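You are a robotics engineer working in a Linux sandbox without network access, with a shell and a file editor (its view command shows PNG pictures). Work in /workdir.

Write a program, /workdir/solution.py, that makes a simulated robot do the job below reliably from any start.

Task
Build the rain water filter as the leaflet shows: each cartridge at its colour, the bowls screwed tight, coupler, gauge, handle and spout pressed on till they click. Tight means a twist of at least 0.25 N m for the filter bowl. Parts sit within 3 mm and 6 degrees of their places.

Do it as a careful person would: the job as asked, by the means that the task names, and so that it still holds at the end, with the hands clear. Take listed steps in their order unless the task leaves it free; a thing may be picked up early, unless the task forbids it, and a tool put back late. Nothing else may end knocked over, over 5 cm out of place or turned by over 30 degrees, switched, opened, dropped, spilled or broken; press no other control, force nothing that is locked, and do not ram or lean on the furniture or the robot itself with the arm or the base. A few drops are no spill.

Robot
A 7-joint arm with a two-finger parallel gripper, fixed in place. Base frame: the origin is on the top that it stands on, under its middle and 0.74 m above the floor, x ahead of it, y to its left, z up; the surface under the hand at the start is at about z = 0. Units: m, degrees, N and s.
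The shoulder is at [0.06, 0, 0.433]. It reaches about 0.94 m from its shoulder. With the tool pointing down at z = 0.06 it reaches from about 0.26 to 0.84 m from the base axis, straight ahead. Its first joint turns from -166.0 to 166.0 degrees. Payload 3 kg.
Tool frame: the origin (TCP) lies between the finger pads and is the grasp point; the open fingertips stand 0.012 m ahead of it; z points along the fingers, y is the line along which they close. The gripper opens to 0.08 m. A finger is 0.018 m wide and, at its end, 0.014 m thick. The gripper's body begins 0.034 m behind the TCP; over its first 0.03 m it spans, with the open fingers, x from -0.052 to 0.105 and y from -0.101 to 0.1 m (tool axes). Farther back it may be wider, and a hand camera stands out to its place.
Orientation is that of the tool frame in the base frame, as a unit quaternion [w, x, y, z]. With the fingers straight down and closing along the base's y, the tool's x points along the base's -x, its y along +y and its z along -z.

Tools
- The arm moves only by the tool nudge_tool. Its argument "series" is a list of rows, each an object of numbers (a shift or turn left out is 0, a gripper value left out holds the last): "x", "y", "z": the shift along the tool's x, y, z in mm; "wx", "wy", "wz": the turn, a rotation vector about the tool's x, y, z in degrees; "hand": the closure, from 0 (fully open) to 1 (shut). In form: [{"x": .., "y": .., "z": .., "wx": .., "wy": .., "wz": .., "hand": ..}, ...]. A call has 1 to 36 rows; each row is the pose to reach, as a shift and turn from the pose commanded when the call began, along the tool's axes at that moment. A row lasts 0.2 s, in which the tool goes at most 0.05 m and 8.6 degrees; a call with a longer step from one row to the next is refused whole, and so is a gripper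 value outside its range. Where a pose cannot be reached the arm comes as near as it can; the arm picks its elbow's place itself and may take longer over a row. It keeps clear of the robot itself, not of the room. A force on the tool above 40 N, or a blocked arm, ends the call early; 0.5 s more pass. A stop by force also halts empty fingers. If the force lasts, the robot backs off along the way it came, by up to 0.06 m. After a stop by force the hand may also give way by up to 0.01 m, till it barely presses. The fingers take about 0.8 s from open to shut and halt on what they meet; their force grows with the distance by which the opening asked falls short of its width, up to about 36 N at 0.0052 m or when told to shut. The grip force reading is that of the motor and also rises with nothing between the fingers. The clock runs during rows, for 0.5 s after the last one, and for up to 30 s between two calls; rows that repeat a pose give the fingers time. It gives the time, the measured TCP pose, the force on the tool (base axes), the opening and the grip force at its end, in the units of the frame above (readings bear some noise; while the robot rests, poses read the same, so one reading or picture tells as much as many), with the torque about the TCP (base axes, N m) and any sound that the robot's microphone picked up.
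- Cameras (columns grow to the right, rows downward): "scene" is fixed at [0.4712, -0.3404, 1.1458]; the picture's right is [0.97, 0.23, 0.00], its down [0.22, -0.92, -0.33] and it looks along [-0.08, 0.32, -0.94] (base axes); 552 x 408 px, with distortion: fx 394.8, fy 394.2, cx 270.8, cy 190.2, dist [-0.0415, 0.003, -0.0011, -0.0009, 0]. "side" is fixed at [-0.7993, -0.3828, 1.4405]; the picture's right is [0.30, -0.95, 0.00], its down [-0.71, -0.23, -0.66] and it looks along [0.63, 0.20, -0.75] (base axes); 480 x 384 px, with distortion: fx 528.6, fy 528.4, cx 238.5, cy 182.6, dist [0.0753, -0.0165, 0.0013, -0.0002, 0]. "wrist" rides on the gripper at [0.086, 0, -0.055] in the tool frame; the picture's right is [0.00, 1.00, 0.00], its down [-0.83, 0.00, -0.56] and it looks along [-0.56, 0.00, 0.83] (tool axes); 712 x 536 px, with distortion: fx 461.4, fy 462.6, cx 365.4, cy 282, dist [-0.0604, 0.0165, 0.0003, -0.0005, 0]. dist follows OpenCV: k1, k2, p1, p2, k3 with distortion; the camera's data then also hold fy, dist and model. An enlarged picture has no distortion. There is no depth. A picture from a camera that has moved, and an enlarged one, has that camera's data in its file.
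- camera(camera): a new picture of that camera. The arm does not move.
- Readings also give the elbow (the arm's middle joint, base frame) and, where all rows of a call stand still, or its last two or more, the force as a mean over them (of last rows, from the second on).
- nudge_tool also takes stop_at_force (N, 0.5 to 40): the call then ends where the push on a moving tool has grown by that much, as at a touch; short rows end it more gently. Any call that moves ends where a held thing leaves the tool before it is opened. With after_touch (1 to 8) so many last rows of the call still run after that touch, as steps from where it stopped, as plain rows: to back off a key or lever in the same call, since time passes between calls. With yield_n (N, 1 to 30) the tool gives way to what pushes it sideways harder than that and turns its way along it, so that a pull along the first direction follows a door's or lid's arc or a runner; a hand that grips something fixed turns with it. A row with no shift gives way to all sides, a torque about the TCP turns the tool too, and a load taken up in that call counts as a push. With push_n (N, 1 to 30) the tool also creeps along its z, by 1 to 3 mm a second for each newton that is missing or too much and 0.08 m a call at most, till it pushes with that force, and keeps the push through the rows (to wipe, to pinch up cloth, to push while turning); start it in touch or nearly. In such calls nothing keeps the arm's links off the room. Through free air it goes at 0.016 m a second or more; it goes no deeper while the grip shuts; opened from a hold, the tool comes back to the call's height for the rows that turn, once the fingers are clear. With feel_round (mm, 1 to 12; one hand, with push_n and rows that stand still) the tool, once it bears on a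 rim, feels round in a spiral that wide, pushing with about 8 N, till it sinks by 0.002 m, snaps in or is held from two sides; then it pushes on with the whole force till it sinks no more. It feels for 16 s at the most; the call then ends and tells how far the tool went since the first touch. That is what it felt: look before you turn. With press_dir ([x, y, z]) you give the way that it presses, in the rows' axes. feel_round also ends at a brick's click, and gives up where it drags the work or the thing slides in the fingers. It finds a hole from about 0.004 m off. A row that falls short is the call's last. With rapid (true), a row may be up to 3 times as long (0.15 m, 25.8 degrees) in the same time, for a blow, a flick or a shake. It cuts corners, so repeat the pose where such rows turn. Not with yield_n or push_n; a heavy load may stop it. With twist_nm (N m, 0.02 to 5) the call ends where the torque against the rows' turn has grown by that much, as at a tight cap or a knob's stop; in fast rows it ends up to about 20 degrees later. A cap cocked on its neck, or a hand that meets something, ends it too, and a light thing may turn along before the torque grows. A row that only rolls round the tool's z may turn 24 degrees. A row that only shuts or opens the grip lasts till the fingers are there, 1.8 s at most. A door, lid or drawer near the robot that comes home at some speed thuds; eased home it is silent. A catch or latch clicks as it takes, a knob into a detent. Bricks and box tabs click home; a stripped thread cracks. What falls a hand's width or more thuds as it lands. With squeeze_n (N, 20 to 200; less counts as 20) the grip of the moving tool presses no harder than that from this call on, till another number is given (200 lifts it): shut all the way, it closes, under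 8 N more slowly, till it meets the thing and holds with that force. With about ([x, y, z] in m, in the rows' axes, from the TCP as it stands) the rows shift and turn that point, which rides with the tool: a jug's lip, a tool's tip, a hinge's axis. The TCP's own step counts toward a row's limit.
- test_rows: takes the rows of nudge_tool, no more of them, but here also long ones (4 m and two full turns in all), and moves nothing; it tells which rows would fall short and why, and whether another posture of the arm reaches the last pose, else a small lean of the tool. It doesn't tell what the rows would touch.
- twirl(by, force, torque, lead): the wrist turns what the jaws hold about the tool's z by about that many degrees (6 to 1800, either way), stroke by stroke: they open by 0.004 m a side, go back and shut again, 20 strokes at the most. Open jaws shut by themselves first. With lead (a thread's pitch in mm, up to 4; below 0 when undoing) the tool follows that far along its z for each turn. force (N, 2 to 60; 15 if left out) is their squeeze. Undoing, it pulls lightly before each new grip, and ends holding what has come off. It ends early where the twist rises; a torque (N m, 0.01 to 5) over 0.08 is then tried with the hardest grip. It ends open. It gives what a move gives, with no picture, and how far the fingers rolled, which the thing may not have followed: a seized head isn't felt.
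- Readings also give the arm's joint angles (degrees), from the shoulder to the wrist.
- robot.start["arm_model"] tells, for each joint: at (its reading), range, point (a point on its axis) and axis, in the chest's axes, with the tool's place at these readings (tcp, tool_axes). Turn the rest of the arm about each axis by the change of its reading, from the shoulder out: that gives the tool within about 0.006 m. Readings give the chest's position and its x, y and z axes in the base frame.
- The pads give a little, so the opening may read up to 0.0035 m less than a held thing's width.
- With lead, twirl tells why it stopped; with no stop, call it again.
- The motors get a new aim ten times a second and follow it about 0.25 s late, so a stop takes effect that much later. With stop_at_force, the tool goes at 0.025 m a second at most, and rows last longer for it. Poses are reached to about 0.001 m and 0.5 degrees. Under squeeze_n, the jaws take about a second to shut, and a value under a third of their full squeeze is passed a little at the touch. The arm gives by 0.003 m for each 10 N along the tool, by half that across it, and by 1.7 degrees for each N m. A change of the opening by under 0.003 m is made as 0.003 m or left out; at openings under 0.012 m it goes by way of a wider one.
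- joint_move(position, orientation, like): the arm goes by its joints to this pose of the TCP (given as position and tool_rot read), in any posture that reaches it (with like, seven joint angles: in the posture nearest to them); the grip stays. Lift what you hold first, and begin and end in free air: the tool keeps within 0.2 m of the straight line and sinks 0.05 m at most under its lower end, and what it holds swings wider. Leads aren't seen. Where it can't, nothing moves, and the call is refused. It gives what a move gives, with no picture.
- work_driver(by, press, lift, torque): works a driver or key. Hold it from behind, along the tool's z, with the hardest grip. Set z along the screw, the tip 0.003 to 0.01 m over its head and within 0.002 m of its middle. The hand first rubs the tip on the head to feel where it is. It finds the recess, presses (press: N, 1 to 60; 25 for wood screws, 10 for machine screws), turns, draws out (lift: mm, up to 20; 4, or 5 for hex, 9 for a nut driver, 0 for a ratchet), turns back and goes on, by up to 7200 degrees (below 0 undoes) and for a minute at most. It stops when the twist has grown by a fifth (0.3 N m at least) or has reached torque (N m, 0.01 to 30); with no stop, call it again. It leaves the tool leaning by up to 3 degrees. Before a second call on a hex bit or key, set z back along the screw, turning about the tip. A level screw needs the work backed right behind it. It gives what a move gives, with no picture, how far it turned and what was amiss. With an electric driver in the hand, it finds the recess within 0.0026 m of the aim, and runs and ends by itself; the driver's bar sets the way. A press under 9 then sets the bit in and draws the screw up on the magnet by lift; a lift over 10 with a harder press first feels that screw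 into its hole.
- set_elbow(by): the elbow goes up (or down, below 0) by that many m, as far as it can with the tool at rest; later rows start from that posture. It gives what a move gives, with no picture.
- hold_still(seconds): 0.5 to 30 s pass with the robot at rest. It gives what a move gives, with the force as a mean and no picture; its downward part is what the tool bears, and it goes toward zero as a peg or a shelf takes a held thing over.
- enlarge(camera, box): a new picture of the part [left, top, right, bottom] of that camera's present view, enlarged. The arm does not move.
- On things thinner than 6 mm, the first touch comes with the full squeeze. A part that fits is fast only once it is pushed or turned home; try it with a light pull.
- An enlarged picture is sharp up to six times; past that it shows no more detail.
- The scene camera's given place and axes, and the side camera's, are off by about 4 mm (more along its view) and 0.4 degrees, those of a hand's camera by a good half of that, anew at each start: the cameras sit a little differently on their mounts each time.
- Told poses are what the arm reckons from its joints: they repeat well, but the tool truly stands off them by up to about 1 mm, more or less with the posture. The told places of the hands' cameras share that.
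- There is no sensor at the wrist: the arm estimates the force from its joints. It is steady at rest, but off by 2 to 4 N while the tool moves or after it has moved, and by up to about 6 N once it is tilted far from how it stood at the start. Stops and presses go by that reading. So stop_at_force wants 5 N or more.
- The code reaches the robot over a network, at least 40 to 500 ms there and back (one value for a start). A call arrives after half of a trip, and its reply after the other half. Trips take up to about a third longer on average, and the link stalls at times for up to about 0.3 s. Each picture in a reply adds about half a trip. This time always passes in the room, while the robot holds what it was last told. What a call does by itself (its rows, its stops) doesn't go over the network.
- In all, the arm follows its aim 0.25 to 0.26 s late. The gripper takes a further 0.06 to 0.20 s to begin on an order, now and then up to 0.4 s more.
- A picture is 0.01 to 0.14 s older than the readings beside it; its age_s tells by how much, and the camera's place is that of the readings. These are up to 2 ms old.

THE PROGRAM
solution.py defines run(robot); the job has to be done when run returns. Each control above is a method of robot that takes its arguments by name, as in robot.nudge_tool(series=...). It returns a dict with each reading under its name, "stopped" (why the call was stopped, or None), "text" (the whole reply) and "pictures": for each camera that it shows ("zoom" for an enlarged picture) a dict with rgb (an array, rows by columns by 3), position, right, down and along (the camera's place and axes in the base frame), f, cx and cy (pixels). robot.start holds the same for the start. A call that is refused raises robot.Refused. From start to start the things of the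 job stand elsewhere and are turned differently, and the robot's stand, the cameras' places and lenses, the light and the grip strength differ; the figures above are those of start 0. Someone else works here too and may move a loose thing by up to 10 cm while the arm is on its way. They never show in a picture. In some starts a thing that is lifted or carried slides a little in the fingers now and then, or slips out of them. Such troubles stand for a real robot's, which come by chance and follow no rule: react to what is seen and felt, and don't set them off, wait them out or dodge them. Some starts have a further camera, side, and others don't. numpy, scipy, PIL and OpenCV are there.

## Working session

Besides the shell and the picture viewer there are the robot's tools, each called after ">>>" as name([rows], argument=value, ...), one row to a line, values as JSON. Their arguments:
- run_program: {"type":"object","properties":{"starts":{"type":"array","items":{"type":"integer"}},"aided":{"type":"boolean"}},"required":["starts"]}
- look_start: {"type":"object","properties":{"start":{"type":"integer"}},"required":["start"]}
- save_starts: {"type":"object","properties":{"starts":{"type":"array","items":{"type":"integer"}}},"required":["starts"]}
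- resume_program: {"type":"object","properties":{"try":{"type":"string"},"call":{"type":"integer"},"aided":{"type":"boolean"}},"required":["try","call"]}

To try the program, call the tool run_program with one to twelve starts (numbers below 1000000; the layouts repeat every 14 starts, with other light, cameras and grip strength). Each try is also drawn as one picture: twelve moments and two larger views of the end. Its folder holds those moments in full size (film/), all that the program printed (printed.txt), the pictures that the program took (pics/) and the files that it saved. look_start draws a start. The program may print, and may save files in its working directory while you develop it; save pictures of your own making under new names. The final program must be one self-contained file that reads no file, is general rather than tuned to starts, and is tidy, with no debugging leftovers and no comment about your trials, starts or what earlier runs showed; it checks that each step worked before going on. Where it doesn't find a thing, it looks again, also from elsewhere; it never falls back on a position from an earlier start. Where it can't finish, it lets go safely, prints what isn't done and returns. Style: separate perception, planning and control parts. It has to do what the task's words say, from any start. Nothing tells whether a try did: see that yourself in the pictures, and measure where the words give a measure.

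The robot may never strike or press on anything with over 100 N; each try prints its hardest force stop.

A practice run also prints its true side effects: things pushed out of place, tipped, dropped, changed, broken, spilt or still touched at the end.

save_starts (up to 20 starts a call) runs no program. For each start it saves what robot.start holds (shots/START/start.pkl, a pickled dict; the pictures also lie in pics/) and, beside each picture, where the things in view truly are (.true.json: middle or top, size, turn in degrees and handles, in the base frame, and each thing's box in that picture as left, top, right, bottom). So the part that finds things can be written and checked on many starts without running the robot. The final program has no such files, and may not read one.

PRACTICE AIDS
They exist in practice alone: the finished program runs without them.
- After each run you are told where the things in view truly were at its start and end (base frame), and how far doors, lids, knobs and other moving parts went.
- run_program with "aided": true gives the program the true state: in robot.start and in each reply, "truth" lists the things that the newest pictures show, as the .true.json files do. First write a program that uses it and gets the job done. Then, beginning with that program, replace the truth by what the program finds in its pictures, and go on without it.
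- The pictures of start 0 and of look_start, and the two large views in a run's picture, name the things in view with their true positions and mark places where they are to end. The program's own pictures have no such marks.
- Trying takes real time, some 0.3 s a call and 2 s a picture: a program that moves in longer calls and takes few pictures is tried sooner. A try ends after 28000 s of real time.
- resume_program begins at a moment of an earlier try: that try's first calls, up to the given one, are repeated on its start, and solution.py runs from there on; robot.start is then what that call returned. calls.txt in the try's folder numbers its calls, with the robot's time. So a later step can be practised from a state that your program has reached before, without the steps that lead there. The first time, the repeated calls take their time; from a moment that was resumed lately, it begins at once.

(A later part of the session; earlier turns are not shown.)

```bash
cd /workdir && cat src/b_solids.py src/d_view.py src/f_find.py
```

```text
# ======================================================================================
# Shapes: solids that know their surface, their distance field and their visible edges
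# ======================================================================================

PLAIN, GLASS, BLUE, GREEN, RED, BRASS, WOOD, TABLE = range(8)


def line_points(a, b, spacing):
    """Points along a line, with its direction at each."""
    count = max(2, int(np.linalg.norm(b - a) / spacing))
    share = (np.arange(count)[:, None] + 0.5) / count
    return a + (b - a) * share, np.tile(unit(b - a), (count, 1))


def steps(start, end, spacing):
    """Evenly spaced values or points from start to end, both included."""
    return np.linspace(start, end, int(np.linalg.norm(np.subtract(end, start)) / spacing) + 2)


def circle(radius, spacing):
    """Level unit vectors, about a spacing apart on a circle."""
    angle = np.linspace(0, 2 * np.pi, max(8, int(2 * np.pi * radius / spacing)), False)
    return np.column_stack([np.cos(angle), np.sin(angle), 0 * angle])


def joined(pieces):
    return tuple(np.concatenate(arrays) for arrays in zip(*pieces))


class Lathe:
    """A solid of revolution about an upright axis; its outline is given as (r, z) in mm."""

    CELL = 0.00025

    def __init__(self, outline, paint=PLAIN, at=(0, 0, 0), smooth=()):
        self.outline = np.array(outline, float) / 1000
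        self.paint, self.at = paint, np.array(at, float) / 1000
        self.smooth = smooth  # corners of the outline that show no edge
        self.radius = self.outline[:, 0].max()
        self.bottom, self.top = self.outline[:, 1].min(), self.outline[:, 1].max()
        self.bounds = self.at + [[-self.radius, -self.radius, self.bottom],
                                 [self.radius, self.radius, self.top]]
        self.sides = [(a, b) for a, b in zip(self.outline, np.roll(self.outline, -1, 0)) if a[0] or b[0]]

    def _field(self):
        r, z = np.meshgrid(np.arange(0, self.radius + 2 * self.CELL, self.CELL),
                           np.arange(self.bottom - self.CELL, self.top + 2 * self.CELL, self.CELL))
        nearest, inside = np.full(r.shape, 1.0), np.zeros(r.shape, bool)
        for (r0, z0), (r1, z1) in self.sides:
            share = np.clip(((r - r0) * (r1 - r0) + (z - z0) * (z1 - z0))
                            / ((r1 - r0) ** 2 + (z1 - z0) ** 2), 0, 1)
            nearest = np.minimum(nearest, np.hypot(r - r0 - share * (r1 - r0), z - z0 - share * (z1 - z0)))
            if z0 != z1:
                inside ^= ((z0 > z) != (z1 > z)) & (r < r0 + (z - z0) * (r1 - r0) / (z1 - z0))
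        return np.where(inside, -nearest, nearest)

    def distance(self, points):
        local = points - self.at
        column = np.hypot(local[..., 0], local[..., 1]) / self.CELL
        row = (local[..., 2] - self.bottom) / self.CELL + 1
        near_column = np.minimum(column, self._field.shape[1] - 1)
        near_row = np.clip(row, 0, self._field.shape[0] - 1)
        field = self._field[(near_row + 0.5).astype(int), (near_column + 0.5).astype(int)]
        beyond = np.hypot(column - near_column, row - near_row) * self.CELL
        return np.where(beyond > 0, np.hypot(field, beyond), field)

    def surface(self, spacing):
        pieces = []
        for a, b in self.sides:
            along = unit(b - a)
            for r, z in steps(a, b, spacing)[:-1]:
                out = circle(r, spacing)[:None if r else 1]
                pieces.append((self.at + out * r + Z * z, out * along[1] - Z * along[0]))
        return joined(pieces)

    def edges(self, eye, spacing):
        eye = eye - self.at
        found = []
        for index, (r, z) in enumerate(self.outline):
            if r > 0 and index not in self.smooth:
                out = circle(r, spacing)
                found.append((out * r + Z * z, np.cross(Z, out)))
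        for (r0, z0), (r1, z1) in self.sides:
            if z1 - z0 < 0.0015 or min(r0, r1) == 0:
                continue
            cosine = (r0 + (r1 - r0) / (z1 - z0) * (eye[2] - z0)) / max(np.hypot(*eye[:2]), 1e-6)
            for side in (-1, 1) if abs(cosine) < 1 else ():
                out = heading(bearing(eye) + side * math.degrees(math.acos(cosine)))
                found.append(line_points(out * r0 + Z * z0, out * r1 + Z * z1, spacing))
        return [(points + self.at, tangents) for points, tangents in found]


class Block:
    """A box between two corners (mm), with edges rounded to the given radius."""

    def __init__(self, low, high, paint=PLAIN, rounding=0.0):
        self.bounds = np.sort(np.array([low, high], float), axis=0) / 1000
        self.paint, self.rounding = paint, rounding / 1000
        self.centre = self.bounds.mean(0)
        self.half = (self.bounds[1] - self.bounds[0]) / 2 - self.rounding

    def distance(self, points):
        beyond = np.abs(points - self.centre) - self.half
        outside = np.maximum(beyond, 0)
        return np.sqrt((outside * outside).sum(-1)) + np.minimum(beyond.max(-1), 0) - self.rounding

    def surface(self, spacing):
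        pieces = []
        for axis, end in itertools.product(range(3), (0, 1)):
            lines = [steps(low, high, spacing) for low, high in self.bounds.T]
            lines[axis] = self.bounds[end, axis]
            points = np.stack(np.meshgrid(*lines), -1).reshape(-1, 3)
            pieces.append((points, np.tile(np.eye(3)[axis] * (2 * end - 1), (len(points), 1))))
        return joined(pieces)

    def edges(self, eye, spacing):
        found = []
        for along, signs in itertools.product(range(3), itertools.product((-1, 1), repeat=2)):
            out = np.insert(np.array(signs, float), along, 0.0)
            way = np.eye(3)[along]
            middle = self.centre + out * self.half
            normal = unit(np.cross(way, eye - middle))
            normal *= np.sign(normal @ out)
            if (normal * out < 0).any():
                if self.rounding > 0:
                    continue
                normal = unit(out)
            middle = middle + normal * self.rounding
            found.append(line_points(middle - way * self.half, middle + way * self.half, spacing))
        return found


class Rod:
    """A straight round rod between two points (mm)."""

    def __init__(self, start, end, radius, paint=PLAIN):
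        self.start, self.end = np.array([start, end], float) / 1000
        self.radius, self.paint = radius / 1000, paint
        self.bounds = np.sort([self.start, self.end], axis=0) + [[-self.radius], [self.radius]]

    def distance(self, points):
        span = self.end - self.start
        share = np.clip((points - self.start) @ span / (span @ span), 0, 1)
        return np.linalg.norm(points - self.start - share[..., None] * span, axis=-1) - self.radius

    def surface(self, spacing):
        out = circle(self.radius, spacing) @ axes_about(self.end - self.start).T
        return joined([(middle + out * self.radius, out) for middle in steps(self.start, self.end, spacing)])

    def edges(self, eye, spacing):
        out = unit(np.cross(self.end - self.start, eye - self.start)) * self.radius
        return [line_points(self.start + side, self.end + side, spacing) for side in (out, -out)]


class Leaning:
    """A solid that is given in a frame of its own."""

    def __init__(self, solid, pose):
        self.solid, self.pose, self.paint = solid, pose, solid.paint
        corners = pose(list(itertools.product(*solid.bounds.T)))
        self.bounds = np.array([corners.min(0), corners.max(0)])

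    def distance(self, points):
        return self.solid.distance(self.pose.inverse()(points))

    def surface(self, spacing):
        points, normals = self.solid.surface(spacing)
        return self.pose(points), normals @ self.pose.R.T

    def edges(self, eye, spacing):
        return [(self.pose(points), tangents @ self.pose.R.T)
                for points, tangents in self.solid.edges(self.pose.inverse()(eye), spacing)]


class Shape:
    """A rigid body: solids whose edges are looked for, and solids that are only in the way."""

    def __init__(self, *seen, unseen=()):
        self.seen, self.solids = list(seen), list(seen) + list(unseen)
        corners = np.concatenate([solid.bounds for solid in self.solids])
        self.bounds = np.array([corners.min(0), corners.max(0)])
        self.centre, self.corners = self.bounds.mean(0), np.array(list(itertools.product(*self.bounds.T)))
        self.size = np.linalg.norm(self.bounds[1] - self.centre)

    def distance(self, points):
        return np.min([solid.distance(points) for solid in self.solids], axis=0)

    @functools.cache
    def surface(self, spacing):
        """Points on the outside, with the normal and the paint at each."""
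        pieces = [(*solid.surface(spacing), solid.paint) for solid in self.solids]
        points, normals, paints = joined([(p, n, np.full(len(p), paint)) for p, n, paint in pieces])
        bare = self.distance(points + 0.001 * normals) > 0
        return points[bare], normals[bare], paints[bare]

    def points(self, spacing):
        return self.surface(spacing)[0]

    def hulls(self):
        """For each solid, its paint and some points that span it."""
        return [(solid.paint, solid.surface(np.ptp(solid.bounds, axis=0).max() / 6)[0]) for solid in self.solids]

    def edges(self, eye, spacing):
        return joined([edge for solid in self.seen for edge in solid.edges(eye, spacing)])

    def hides(self, points, eye, skin=-0.0003):
        """Which of the points lie behind this body for the eye (all in the body's frame)."""
        hidden = np.zeros(len(points), bool)
        rays = eye - points
        rays[np.abs(rays) < 1e-9] = 1e-9
        for solid in self.solids:
            grown = solid.bounds + np.array([[-1], [1]]) * max(skin, 0)
            cuts = (grown[:, None] - points) / rays
            enter, leave = np.maximum(cuts.min(0).max(1), 0), np.minimum(cuts.max(0).min(1), 1)
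            crossing = np.flatnonzero((enter < leave) & ~hidden)
            if len(crossing):
                share = enter[crossing, None] + np.outer((leave - enter)[crossing], np.linspace(0, 1, 40) ** 1.5)
                samples = points[crossing, None] + share[..., None] * rays[crossing, None]
                hidden[crossing] = solid.distance(samples).min(1) < skin
        return hidden


# ======================================================================================
# Perception: pictures, finding things by their colours and fitting them to their edges
# ======================================================================================

class View:
    """An undistorted picture with its camera. The mount corrects the camera's told place."""

    # How warm (red against blue) and how green each paint looks under neutral light.
    TINTS = {PLAIN: (0.02, 0.0), GLASS: (-0.24, 0.0), BLUE: (-0.85, -0.06), GREEN: (-0.2, 0.3), RED: (0.85, -0.2),
             BRASS: (1.05, 0.2), WOOD: (0.56, 0.06), TABLE: (0.42, -0.01)}

    def __init__(self, picture, mount=None, cast=(0.05, -0.005), hand=()):
        self.rgb = np.asarray(picture["rgb"], np.uint8)
        axes = np.column_stack([picture["right"], picture["down"], picture["along"]])
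        self.told = Pose(picture["position"], Rotation.from_matrix(axes).as_matrix())
        self.focal = np.array([picture["f"], picture.get("fy", picture["f"])])
        self.middle = np.array([picture["cx"], picture["cy"]])
        self.size = np.array(self.rgb.shape[1::-1])
        self.hand = list(hand)  # (shape, pose) of the fingers
        self.adjust(mount or Pose(), cast)

    def adjust(self, mount, cast):
        self.pose, self.cast = self.told @ mount, np.array(cast)
        self._paints, self._gradients = None, {}

    def project(self, points):
        local = (points - self.pose.p) @ self.pose.R
        return local[..., :2] / np.maximum(local[..., 2:], 0.01) * self.focal + self.middle

    def contains(self, pixels, border=0.0):
        return ((pixels >= border) & (pixels <= self.size - 1 - border)).all(-1)

    def rays(self, pixels):
        return np.column_stack([(pixels - self.middle) / self.focal, np.ones(len(pixels))]) @ self.pose.R.T

    def at_height(self, pixels, z):
        """Where the rays of these pixels meet a level plane."""
        rays = self.rays(pixels)
        return self.pose.p + rays * ((z - self.pose.p[2]) / np.minimum(rays[:, 2], -1e-3))[:, None]

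    def pixel_size(self, point):
        return np.linalg.norm(point - self.pose.p) / self.focal[0]

    def cells(self, pixels):
        """Rows and columns of pixels, and which of them lie in the picture."""
        column, row = np.moveaxis(np.clip(pixels + 0.5, 0, self.size - 1).astype(np.int32), -1, 0)
        return row, column, self.contains(pixels)

    def tints(self):
        red, green, blue = np.moveaxis(np.log(cv2.GaussianBlur(self.rgb.astype(np.float32), (0, 0), 0.7) + 8), -1, 0)
        return np.dstack([red - blue, green - (red + blue) / 2])

    @property
    def paints(self):
        """For each paint, how likely it is at each pixel (0 to 255)."""
        if self._paints is None:
            warm, green = np.moveaxis(self.tints() - self.cast.astype(np.float32), -1, 0)
            fit = np.array([-((warm - w) / 0.14) ** 2 - ((green - g) / 0.045) ** 2
                            for w, g in map(self.TINTS.get, range(len(self.TINTS)))])
            odds = np.exp(fit - fit.max(0))
            self._paints = (255 * odds / odds.sum(0)).astype(np.uint8)
        return self._paints

    def visible(self, points, screens=()):
        """Which points are in the picture and not behind the fingers or another (shape, pose)."""
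        seen = self.contains(self.project(points), 4)
        for shape, pose in [*self.hand, *screens]:
            back = pose.inverse()
            seen[seen] = ~shape.hides(back(points[seen]), back(self.pose.p), 0.001)
        return seen

    def outline(self, shape, pose, screens=()):
        """The edge points of a shape that this view shows, their pixels, and their normals in the picture."""
        eye, scale = pose.inverse()(self.pose.p), self.pixel_size(pose(shape.centre))
        points, tangents = shape.edges(eye, max(5 * scale, min(shape.size / 40, 0.002)))
        keep = self.visible(pose(points), screens)
        keep[keep] = ~shape.hides(points[keep], eye)
        points, tangents = pose(points[keep]), tangents[keep] @ pose.R.T
        pixels = self.project(points)
        along = self.project(points + scale * tangents) - pixels
        keep = np.linalg.norm(along, axis=1) > 0.15
        return points[keep], pixels[keep], unit(along[keep])[:, ::-1] * [1, -1]

    def tone(self):
        return np.sqrt(cv2.GaussianBlur(self.rgb.astype(np.float32), (0, 0), 0.7) / 255 + 0.02)

    def edge_profiles(self, pixels, normals, reach):
        """Edge strength across each edge point, for offsets from -reach to reach pixels."""
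        if len(pixels) == 0:
            return np.zeros((0, 2 * reach + 1))
        offsets = np.arange(-reach - 1, reach + 2)
        line = pixels[:, None] + offsets[:, None] * normals[:, None]
        tangents = normals[:, None, ::-1] * [1, -1]
        tone = sum(cv2.remap(self.tone, (line + side * tangents).astype(np.float32), None,
                             cv2.INTER_LINEAR, borderMode=cv2.BORDER_REPLICATE) for side in (-1.5, 0, 1.5)) / 3
        step = tone[:, 2:] - tone[:, :-2]
        grey = step.mean(-1, keepdims=True)
        return np.sqrt(grey[..., 0] ** 2 + 2 * ((step - grey) ** 2).sum(-1))

    def edge_strength(self, pixels, normals, blur):
        """Strength of edges with the given normals within about blur pixels of the pixels (h, n, 2)."""
        blur = max(round(blur * 2) / 2, 0.5)
        if blur not in self._gradients:
            self._gradients = dict(list(self._gradients.items())[-2:])
            dx, dy = (cv2.Sobel(self.tone, cv2.CV_32F, *order) / 4 for order in ((1, 0), (0, 1)))
            dx, dy = (1.4 * d - 0.85 * d.mean(-1, keepdims=True) for d in (dx, dy))
            tensor = np.dstack([(dx * dx - dy * dy).sum(-1), 2 * (dx * dy).sum(-1)])
            tensor /= np.sqrt(np.linalg.norm(tensor, axis=-1, keepdims=True)) + 0.01
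            self._gradients[blur] = cv2.GaussianBlur(tensor, (0, 0), blur) * np.sqrt(max(blur, 1))
        tensor = cv2.remap(self._gradients[blur], pixels.astype(np.float32), None, cv2.INTER_LINEAR)
        nx, ny = normals.T
        return np.maximum(tensor[..., 0] * (nx * nx - ny * ny) + tensor[..., 1] * 2 * nx * ny, 0)


def colour_cast(views):
    """The light's tint: the one under which the most pixels are plain and the most are table."""
    tints = np.concatenate([view.tints()[::3, ::3].reshape(-1, 2) for view in views])
    cell, low = np.array([0.01, 0.003]), np.array([-1.0, -0.3])
    counts = ndimage.gaussian_filter(np.histogram2d(*((tints - low) / cell).T, np.arange(201) - 0.5)[0], 1.5)
    casts = np.mgrid[-25:35, -25:25].reshape(2, -1).T * cell
    plain, table = (ndimage.map_coordinates(counts, ((casts + View.TINTS[paint] - low) / cell).T, order=1)
                    for paint in (PLAIN, TABLE))
    return casts[(plain * table).argmax()]


class Cover:
    """What the known things take up of a view: how high they stand, and in which paints."""

    def __init__(self, view, things, table=None):
        self.view = view
        self.top = np.full(view.rgb.shape[:2], -1.0, np.float32)
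        self.paints = np.zeros((len(View.TINTS),) + self.top.shape, np.uint8)
        if table is not None:
            on_table = np.zeros(self.top.shape, np.uint8)
            self._fill(on_table, table, 1, 0)
            self.paints[:, on_table == 0] = 1
        hulls = [(paint, thing.pose(points)) for thing in things for paint, points in thing.kind.shape.hulls]
        for paint, points in sorted(hulls, key=lambda hull: hull[1][:, 2].max()):
            self._fill(self.top, points, points[:, 2].max(), 0.001)
            for alike in {PLAIN: (PLAIN, GLASS), GLASS: (PLAIN, GLASS, BLUE), BLUE: (PLAIN, GLASS, BLUE),
                          GREEN: (PLAIN, GREEN)}.get(paint, (paint,)):
                self._fill(self.paints[alike], points, 1, 0.003)
        for shape, pose in view.hand:
            for _, points in shape.hulls:
                self._fill(self.top, pose(points), 9.0, 0.003)

    def _fill(self, image, points, value, skin):
        points = points[(points - self.view.pose.p) @ self.view.pose.axis > 0.02]
        if len(points) > 2:
            hull = cv2.convexHull(np.round(self.view.project(points)).astype(np.int32))
            cv2.fillConvexPoly(image, hull, float(value))
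            cv2.polylines(image, [hull], True, float(value), 1 + int(2 * skin / self.view.pixel_size(points.mean(0))))

    def evidence(self, pixels, heights, paints):
        """How well points at some pixels and heights show their paints, and whether the view can tell."""
        row, column, inside = self.view.cells(pixels)
        telling = inside & (heights > self.top[row, column] - 0.004) & (self.paints[paints, row, column] == 0)
        return self.view.paints[paints, row, column] / np.float32(255), telling


class Plan:
    """The paints that some views show on a level plane: from -0.5 to 0.5, and 0 where none can tell."""

    CELL, CORNER, CELLS = 0.004, np.array([-0.5, -1.15]), (576, 450)

    def __init__(self, covers, height):
        rows, columns = np.indices(self.CELLS)
        points = np.dstack([np.dstack([columns, rows]) * self.CELL + self.CORNER, np.full(self.CELLS, height)])
        paints = np.arange(len(View.TINTS))[:, None, None]
        total, count, least = np.float32(0), np.float32(0), np.float32(0.5)
        for cover in covers:
            shown, telling = cover.evidence(cover.view.project(points), height, paints)
            total, count = total + (shown - 0.5) * telling, count + telling
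            least = np.where(telling, np.minimum(least, shown - 0.5), least)
        self.paints = np.where(count > 0, (total / np.maximum(count, 1) + least) / 2, 0).astype(np.float32)

    def table_corners(self):
        """The rectangle of the table's size that has the robot's base well inside and holds the most bare table."""
        bare = cv2.resize(self.paints[TABLE], None, fx=0.5, fy=0.5, interpolation=cv2.INTER_AREA)
        cell, best = 2 * self.CELL, (-np.inf, None)
        middles = np.dstack([*np.indices(bare.shape)[::-1] * cell + self.CORNER[:, None, None], 0 * bare])
        half = int(np.linalg.norm(TABLE_TOP[0]) / cell) + 1
        for R in (turn(Z, yaw) for yaw in np.arange(0, 180, 1.5)):
            outline = np.int32((TABLE_TOP @ R.T)[:, :2] / cell + half + 0.5)
            inside = cv2.fillConvexPoly(np.zeros((2 * half + 1,) * 2, np.float32), outline, 1.0)
            score = cv2.filter2D(bare, -1, inside / inside.sum(), borderType=cv2.BORDER_CONSTANT)
            score[(np.abs(middles @ R) > TABLE_TOP[2] - 0.11)[..., :2].any(-1)] = -1.0
            if score.max() > best[0]:
                best = (score.max(), TABLE_TOP @ R.T + middles.reshape(-1, 3)[score.argmax()])
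        return best[1]

    def match(self, kind):
        """The pose at which the top of a big, flat thing best fits the plan."""
        points, normals, paints = kind.shape.surface(self.CELL / 2)
        order = [index for index in np.argsort(points[:, 2]) if normals[index, 2] > 0.7]
        half = int(kind.shape.size / self.CELL) + 6
        best = (-np.inf, None)
        for yaw in range(0, 360 // len(kind.twins), 3):
            top = np.full((2 * half + 1,) * 2, -1)
            columns, rows = np.round(points[order] @ turn(Z, yaw).T / self.CELL + half).astype(int).T[:2]
            top[rows, columns] = paints[order]
            halo = ndimage.binary_dilation(top >= 0, iterations=5) & ~ndimage.binary_dilation(top >= 0)
            score = 0.0
            for paint in np.unique(paints):
                weights = (top == paint) / (top == paint).sum()
                weights = weights - halo / halo.sum() if paint == kind.paint else 0.3 * weights
                score = score + cv2.filter2D(self.paints[paint], -1, weights, borderType=cv2.BORDER_CONSTANT)
            if score.max() > best[0]:
                row, column = np.unravel_index(score.argmax(), score.shape)
                best = (score.max(), Pose([*(np.array([column, row]) * self.CELL + self.CORNER), 0], turn(Z, yaw)))
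        return best


class PaintSearch:
    """Looks for things of a kind: poses at which its paints fill its outline and end there."""

    def __init__(self, kind, covers, random):
        self.kind, self.covers, self.random = kind, covers, random
        points, normals, paints = kind.shape.surface(kind.shape.size / 24)
        rank = self.random.random(len(points)) * np.bincount(paints)[paints] ** 0.6
        some = np.argsort(rank)[:220]
        self.points, self.normals, self.paints = points[some], normals[some], paints[some]
        self.halo = 0.001 + 0.03 * kind.shape.size

    def scores(self, R, p):
        """A score up to 1 for each pose, and how many views' worth of evidence it rests on."""
        points = self.points @ R.transpose(0, 2, 1) + p[:, None]
        normals = self.normals @ R.transpose(0, 2, 1)
        outward = circle(1.0, 0.35)[:, :2]
        sums = np.zeros((4, len(p)))
        for cover in self.covers:
            view = cover.view
            near = np.flatnonzero(view.contains(view.project(points[:, :8])).any(1))
            pixels, heights, sight = view.project(points[near]), points[near, :, 2], view.pose.p - p[near]
            area = np.maximum(np.einsum("hni,hi->hn", normals[near], sight), 0) + 1e-9
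            shown, telling = cover.evidence(pixels, heights, self.paints)
            weight = telling * area / area.sum(1, keepdims=True)
            sums[:2, near] += [(weight * shown).sum(1), weight.sum(1)]
            rim = np.arange(len(near))[:, None], (pixels @ outward.T).argmax(1)
            halo = 1.5 + self.halo * view.focal[0] / np.linalg.norm(sight, axis=1)
            shown, telling = cover.evidence(pixels[rim] + halo[:, None, None] * outward, heights[rim], self.kind.paint)
            sums[2:, near] += [(telling * shown).mean(1), telling.mean(1)]
        return (sums[0] - sums[2] * (sums[1] + 0.1) / (sums[3] + 0.1)) / (sums[1] + 0.15), sums[1]

    def score(self, pose):
        return tuple(float(value[0]) for value in self.scores(pose.R[None], pose.p[None]))

    def proposals(self, rests, level, allowed, count):
        """Resting poses that put some point of the thing on an unexplained pixel of its paint."""
        own = self.points[self.paints == self.kind.paint]
        found = [(np.zeros((0, 3, 3)), np.zeros((0, 3)))]
        for cover in self.covers:
            free = (cover.view.paints[self.kind.paint] > 150) & (cover.paints[self.kind.paint] == 0) & (cover.top < 1)
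            free = cv2.morphologyEx(free.astype(np.uint8), cv2.MORPH_OPEN, np.ones((2, 2), np.uint8))
            pixels = np.argwhere(free)[:, ::-1].astype(float)
            pixels = pixels[allowed(cover.view.at_height(pixels, self.kind.shape.size / 4), self.kind.shape.size)]
            if len(pixels) == 0:
                continue
            pixels = self.random.choice(pixels, min(count // len(self.covers), 3 * len(pixels)))
            rest = self.random.integers(len(rests), size=len(pixels))
            yaws = Rotation.from_rotvec(np.outer(self.random.uniform(0, 2 * np.pi, len(pixels)), Z)).as_matrix()
            R = yaws @ np.array([pose.R for pose in rests])[rest]
            foot = np.array([pose.p[2] for pose in rests])[rest]
            arm = np.einsum("hij,hj->hi", R, self.random.choice(own, len(pixels)))
            p = cover.view.at_height(pixels, foot + arm[:, 2]) - arm
            p = cover.view.at_height(pixels, level(p + R @ self.kind.shape.centre) + foot + arm[:, 2]) - arm
            keep = allowed(p + R @ self.kind.shape.centre, 0.0)
            found.append((R[keep], p[keep]))
        return joined(found)

    def polish(self, pose):
        """Slides and turns a pose on its top to the best score near it. One that leans may also tilt."""
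        best, width, size, leans = -1.0, 0.3, self.kind.shape.size, self.kind.leans(pose)
        spread = [size / 2, size / 2, size / 3 if leans else 0.006 * (pose.p[2] > 0.012), 0.6 * leans, 0.6 * leans, 1.0]
        for _ in range(9 if leans else 5):
            moves = np.vstack([np.zeros(6), self.random.normal(size=(40, 6)) * width]) * spread
            turns = Rotation.from_rotvec(moves[:, 3:]).as_matrix()
            centre = pose(self.kind.shape.centre)
            R, p = turns @ pose.R, centre + turns @ (pose.p - centre) + moves[:, :3]
            scores = self.scores(R, p)[0]
            best, pose, width = scores.max(), Pose(p[scores.argmax()], R[scores.argmax()]), width * (0.75 if leans else 0.55)
        return best, pose

    def run(self, rests, allowed, level, seeds, keep, count=2400):
        """Distinct (score, pose) pairs, the best first. The seeds are poses that are likely anyway."""
        R, p = joined([self.proposals(rests, level, allowed, count), *[(pose.R[None], pose.p[None]) for pose in seeds]])
        if len(p) == 0:
            return []
        scores, centres = self.scores(R, p)[0], p + R @ self.kind.shape.centre
        found = []
        while len(found) < keep and scores.max() > 0.1:
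            best = scores.argmax()
            found.append(self.polish(Pose(p[best], R[best])))
            near = np.linalg.norm(centres - centres[best], axis=1) < self.kind.shape.size
            alike = (R[:, :, 2] @ R[best][:, 2] > 0.85) & (self.kind.round | (R[:, :, 0] @ R[best][:, 0] > 0.7))
            scores[near] -= 0.1
            scores[near & alike] = -1.0
        return sorted(found, key=lambda pair: -pair[0])
```

```bash
cd /workdir && awk 'length>120{print FILENAME":"FNR": "$0}' src/*.py | sed 's#src/##'
```

```text
c_kit.py:31:         self.leanings = [self.on_level(turn(Y, tilt) @ turn(Z, spin)) for tilt in range(15, 90 if reversible else 180, 15)
c_kit.py:43:         return all(angle_between((pose @ twin).R[2], up) > 2.0 for twin in self.twins for up in [Z] + [rest.R[2] for rest in self.rests])
c_kit.py:100: SEAL = Kind("seal", Shape(tube(25.1, 29.7, 0, 4.5, RED)), RED, [(0, 0), (0, 90)], reversible=True, tipping=[(0, 60), (0, 72)])
c_kit.py:159:     unseen=[Block((-210, -97, 0), (210, 95, 2)), Leaning(Block((-128, -12, 0), (128, 0, 262)), Pose((0, -0.075, 0), turn(X, -5)))]),
c_kit.py:212:            [Seat("coupler", COUPLER, INLET, 50, 74, clicks=True), Seat("gauge", GAUGE, GAUGE_PORT, 42, 58, clicks=True, yaw=180)],
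c_kit.py:213:            [Seat("spout", SPOUT, SPOUT_PORT, 44, 62, clicks=True, yaw=90), Seat("handle", HANDLE, TAP_STEM, 52, 64, clicks=True)]]
e_fit.py:49:             weight = sighting.trust(jacobian @ step) * min(1.0, 60 / max(len(jacobian), 1)) / (0.6 * sighting.sigma) ** 2
e_fit.py:90:                 shifted = (points[some] - pivot) @ turns.transpose(0, 2, 1) + self.frame(best[:3] + offsets[:, None, :3])
f_find.py:167:             best, pose, width = scores.max(), Pose(p[scores.argmax()], R[scores.argmax()]), width * (0.75 if leans else 0.55)
g_scene.py:41:     """Where a part sits in the fingers: it may have slid along the pads, most of all lengthwise, and turned between them."""
g_scene.py:122:                    for height in steps(0, seat.depth, 0.009) if seat.kind is kind and self.manifold.fixed and self.mishaps]
g_scene.py:166:         """A fit near a pose. One that is a rest of the part stays so, and one that is askew in a hole keeps its depth."""
g_scene.py:173:             spread = doubt((0.002, 0.002, 0.0003), (0.5, 0.5, 4) if abs(pose.axis[2]) < 0.99 else (0, 0, 4 * (not kind.round)))
g_scene.py:232:                 points - centre, axis=1) < 0.03 + slack, [part], 6, True) if not self.overlaps(kind, other.pose, [part])]
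g_scene.py:278:         screens = [other.body for other in self.things if other not in (thing, held) and other.fixed and other.kind in PARTS]
g_scene.py:287:         fits = [EdgeFitter([view], part.kind.shape, place.shifted(Z * height), spread, screens=screens, least_seen=0.25).run(300)
g_scene.py:315:             shades.append(np.median([np.median(label) - np.median(deck) for label, deck in pairs if len(label) and len(deck)]))
h_plan.py:92: SEAL_GRASPS += [Grasp(Pose((0.0274, 0, 0.00225), turn(Z, swing) @ np.column_stack([-side * Y, side * Z, -X])).ahead(-0.004),
h_plan.py:102: RAKE_ABOVE, RAKE_BELOW = 0.006, 0.012  # where the coupler's mouth is, from the top of a part, as it comes and as it draws
h_plan.py:145:                 found += [Grasp(Pose(R=turn(Z, other - closing)) @ pose, width / 1000, grip_cost + cost, inserts=not too_low)
h_plan.py:264:         middles = np.stack([origins[:, link] + rotations[:, link] @ np.array(middle) / 1000 for link, middle, _ in ARM_BALLS], 1)
h_plan.py:275:             room = np.minimum(room, (np.linalg.norm(arms - share * span, axis=-1) - radii).min(1) - radius - SELF_MARGIN)
h_plan.py:290:         costs = 1.2 * (1 + R[:, 2, 2]) + 0.006 * np.degrees(np.arccos(np.clip(-R[:, 2, 2], -1, 1))) + 3 * np.abs(R[:, 2, 1])
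h_plan.py:314:             costs = np.where(there & (np.abs(q - traced[-1]).max(1) < 30), np.maximum(costs, self.posture_costs(q)), np.inf)
h_plan.py:330:         carried = np.concatenate([fingers(round(1000 * grasp.opening)).corners, grasp.pose.inverse()(shape.points(shape.size / 2))])
h_plan.py:366:         merit = np.minimum(room, 0.13) - 0.5 * np.abs(np.linalg.norm((spots - self.arm.shoulder)[..., :2], axis=-1) - 0.5)
h_plan.py:377:         poses = [Pose(spot, turn(Z, yaw)) @ rest.shifted(-rest.R @ kind.shape.centre * (1, 1, 0)) for yaw in range(0, 360, 20)]
h_plan.py:378:         return [pose @ twin for pose in poses[::2] for twin in kind.twins[::6]] if kind.round and rest.axis[2] < 0.99 else poses
h_plan.py:381:         """Sets of poses in which the part can be left: in its own hole, or at free spots. The upright ones come first."""
h_plan.py:443:         """A station from which the shut fingers push the part into the open, so far that it can go on to a seat if given."""
h_plan.py:453:                   - self.space.room((points + way + 0.04 * Z)[None], 0.0)[0] - self.space.room((points + way + 0.002 * Z)[None], 0.0)[0])
h_plan.py:460:                 station = station or self.reach(PUSHES, poses, list(map(Pose, steps(0 * Z, way + 0.009 * along, 0.015)[1:])))
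h_plan.py:470:         """Ways on which the part, caged in the coupler, can be drawn over the table to open places, passage by passage."""
h_plan.py:475:         low, middle, high = (ndimage.distance_transform_edt(tops < height).ravel() * Space.CELL for height in (0.003, 0.009, 0.05))
h_plan.py:513:                 transfer = for_rake.transfer(rake.pose, rake.kind.alike(over.shifted(way[-1])), True, moves=list(map(Pose, shifts)))
h_plan.py:520:         R = np.array([turn(Z, yaw) @ turn(Y, 180 + pitch) for yaw in range(0, 360, 15) for pitch in (-45, -30, -15, 0, 15)])
h_plan.py:532:                 posture, cost = self.best_posture([Pose(p[index], R[index])], lambda other: np.abs(other - q).max(1) / 200)
i_hand.py:84:                 reply = self.call("joint_move", position=pose.p.tolist(), orientation=pose.quaternion(), like=q.tolist())
i_hand.py:128:         """Feels round while it presses down lightly; tells whether what it holds has sunk in or is held from two sides."""
i_hand.py:129:         reply = self.call("nudge_tool", series=[{}] * 3, push_n=8.0, feel_round=4.0, press_dir=(-Z @ self.tool.R).tolist())
i_hand.py:139:         """Turns the aim from a pose clockwise about an upright axle, sinking by a lead each turn; tells if it was stopped."""
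j_work.py:18:         view = View(self.hand.picture(), self.mount, self.cast, [(fingers(round(1000 * self.hand.gap)), self.hand.tool)])
j_work.py:303:         """Feels for the seat with the held part; tells whether that has stayed outside. A clear bowl is judged by feel."""
j_work.py:333:         """Grips a part that may sit high in its seat and presses it hard; tells whether it is felt or heard to be home."""
k_job.py:16:         camera = Pose(self.arm.shoulder * (1, 1, 0) + radius * out + height * Z, np.column_stack([np.cross(out, Z), -out, -Z]))
k_job.py:175:         """The small parts that would be hard to get at by the time of their turn, each with a seat; the outer ones first."""
k_job.py:197:         """Gets the part for a seat into the fingers, by way of the table if need be; returns the station at the seat."""
k_job.py:202:                 station = self.held is part and self.grasp.inserts and self.planner().reach([self.grasp], part.kind.alike(goal))
k_job.py:213:             elif not (self.push_out(part, seat) or self.make_room(part, seat) or self.draw_out(part, seat) or self.push_out(part)):
k_job.py:220:         """Whether the part in a seat was felt or heard to go home, and is seen there. It is lost if no view shows it."""
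```

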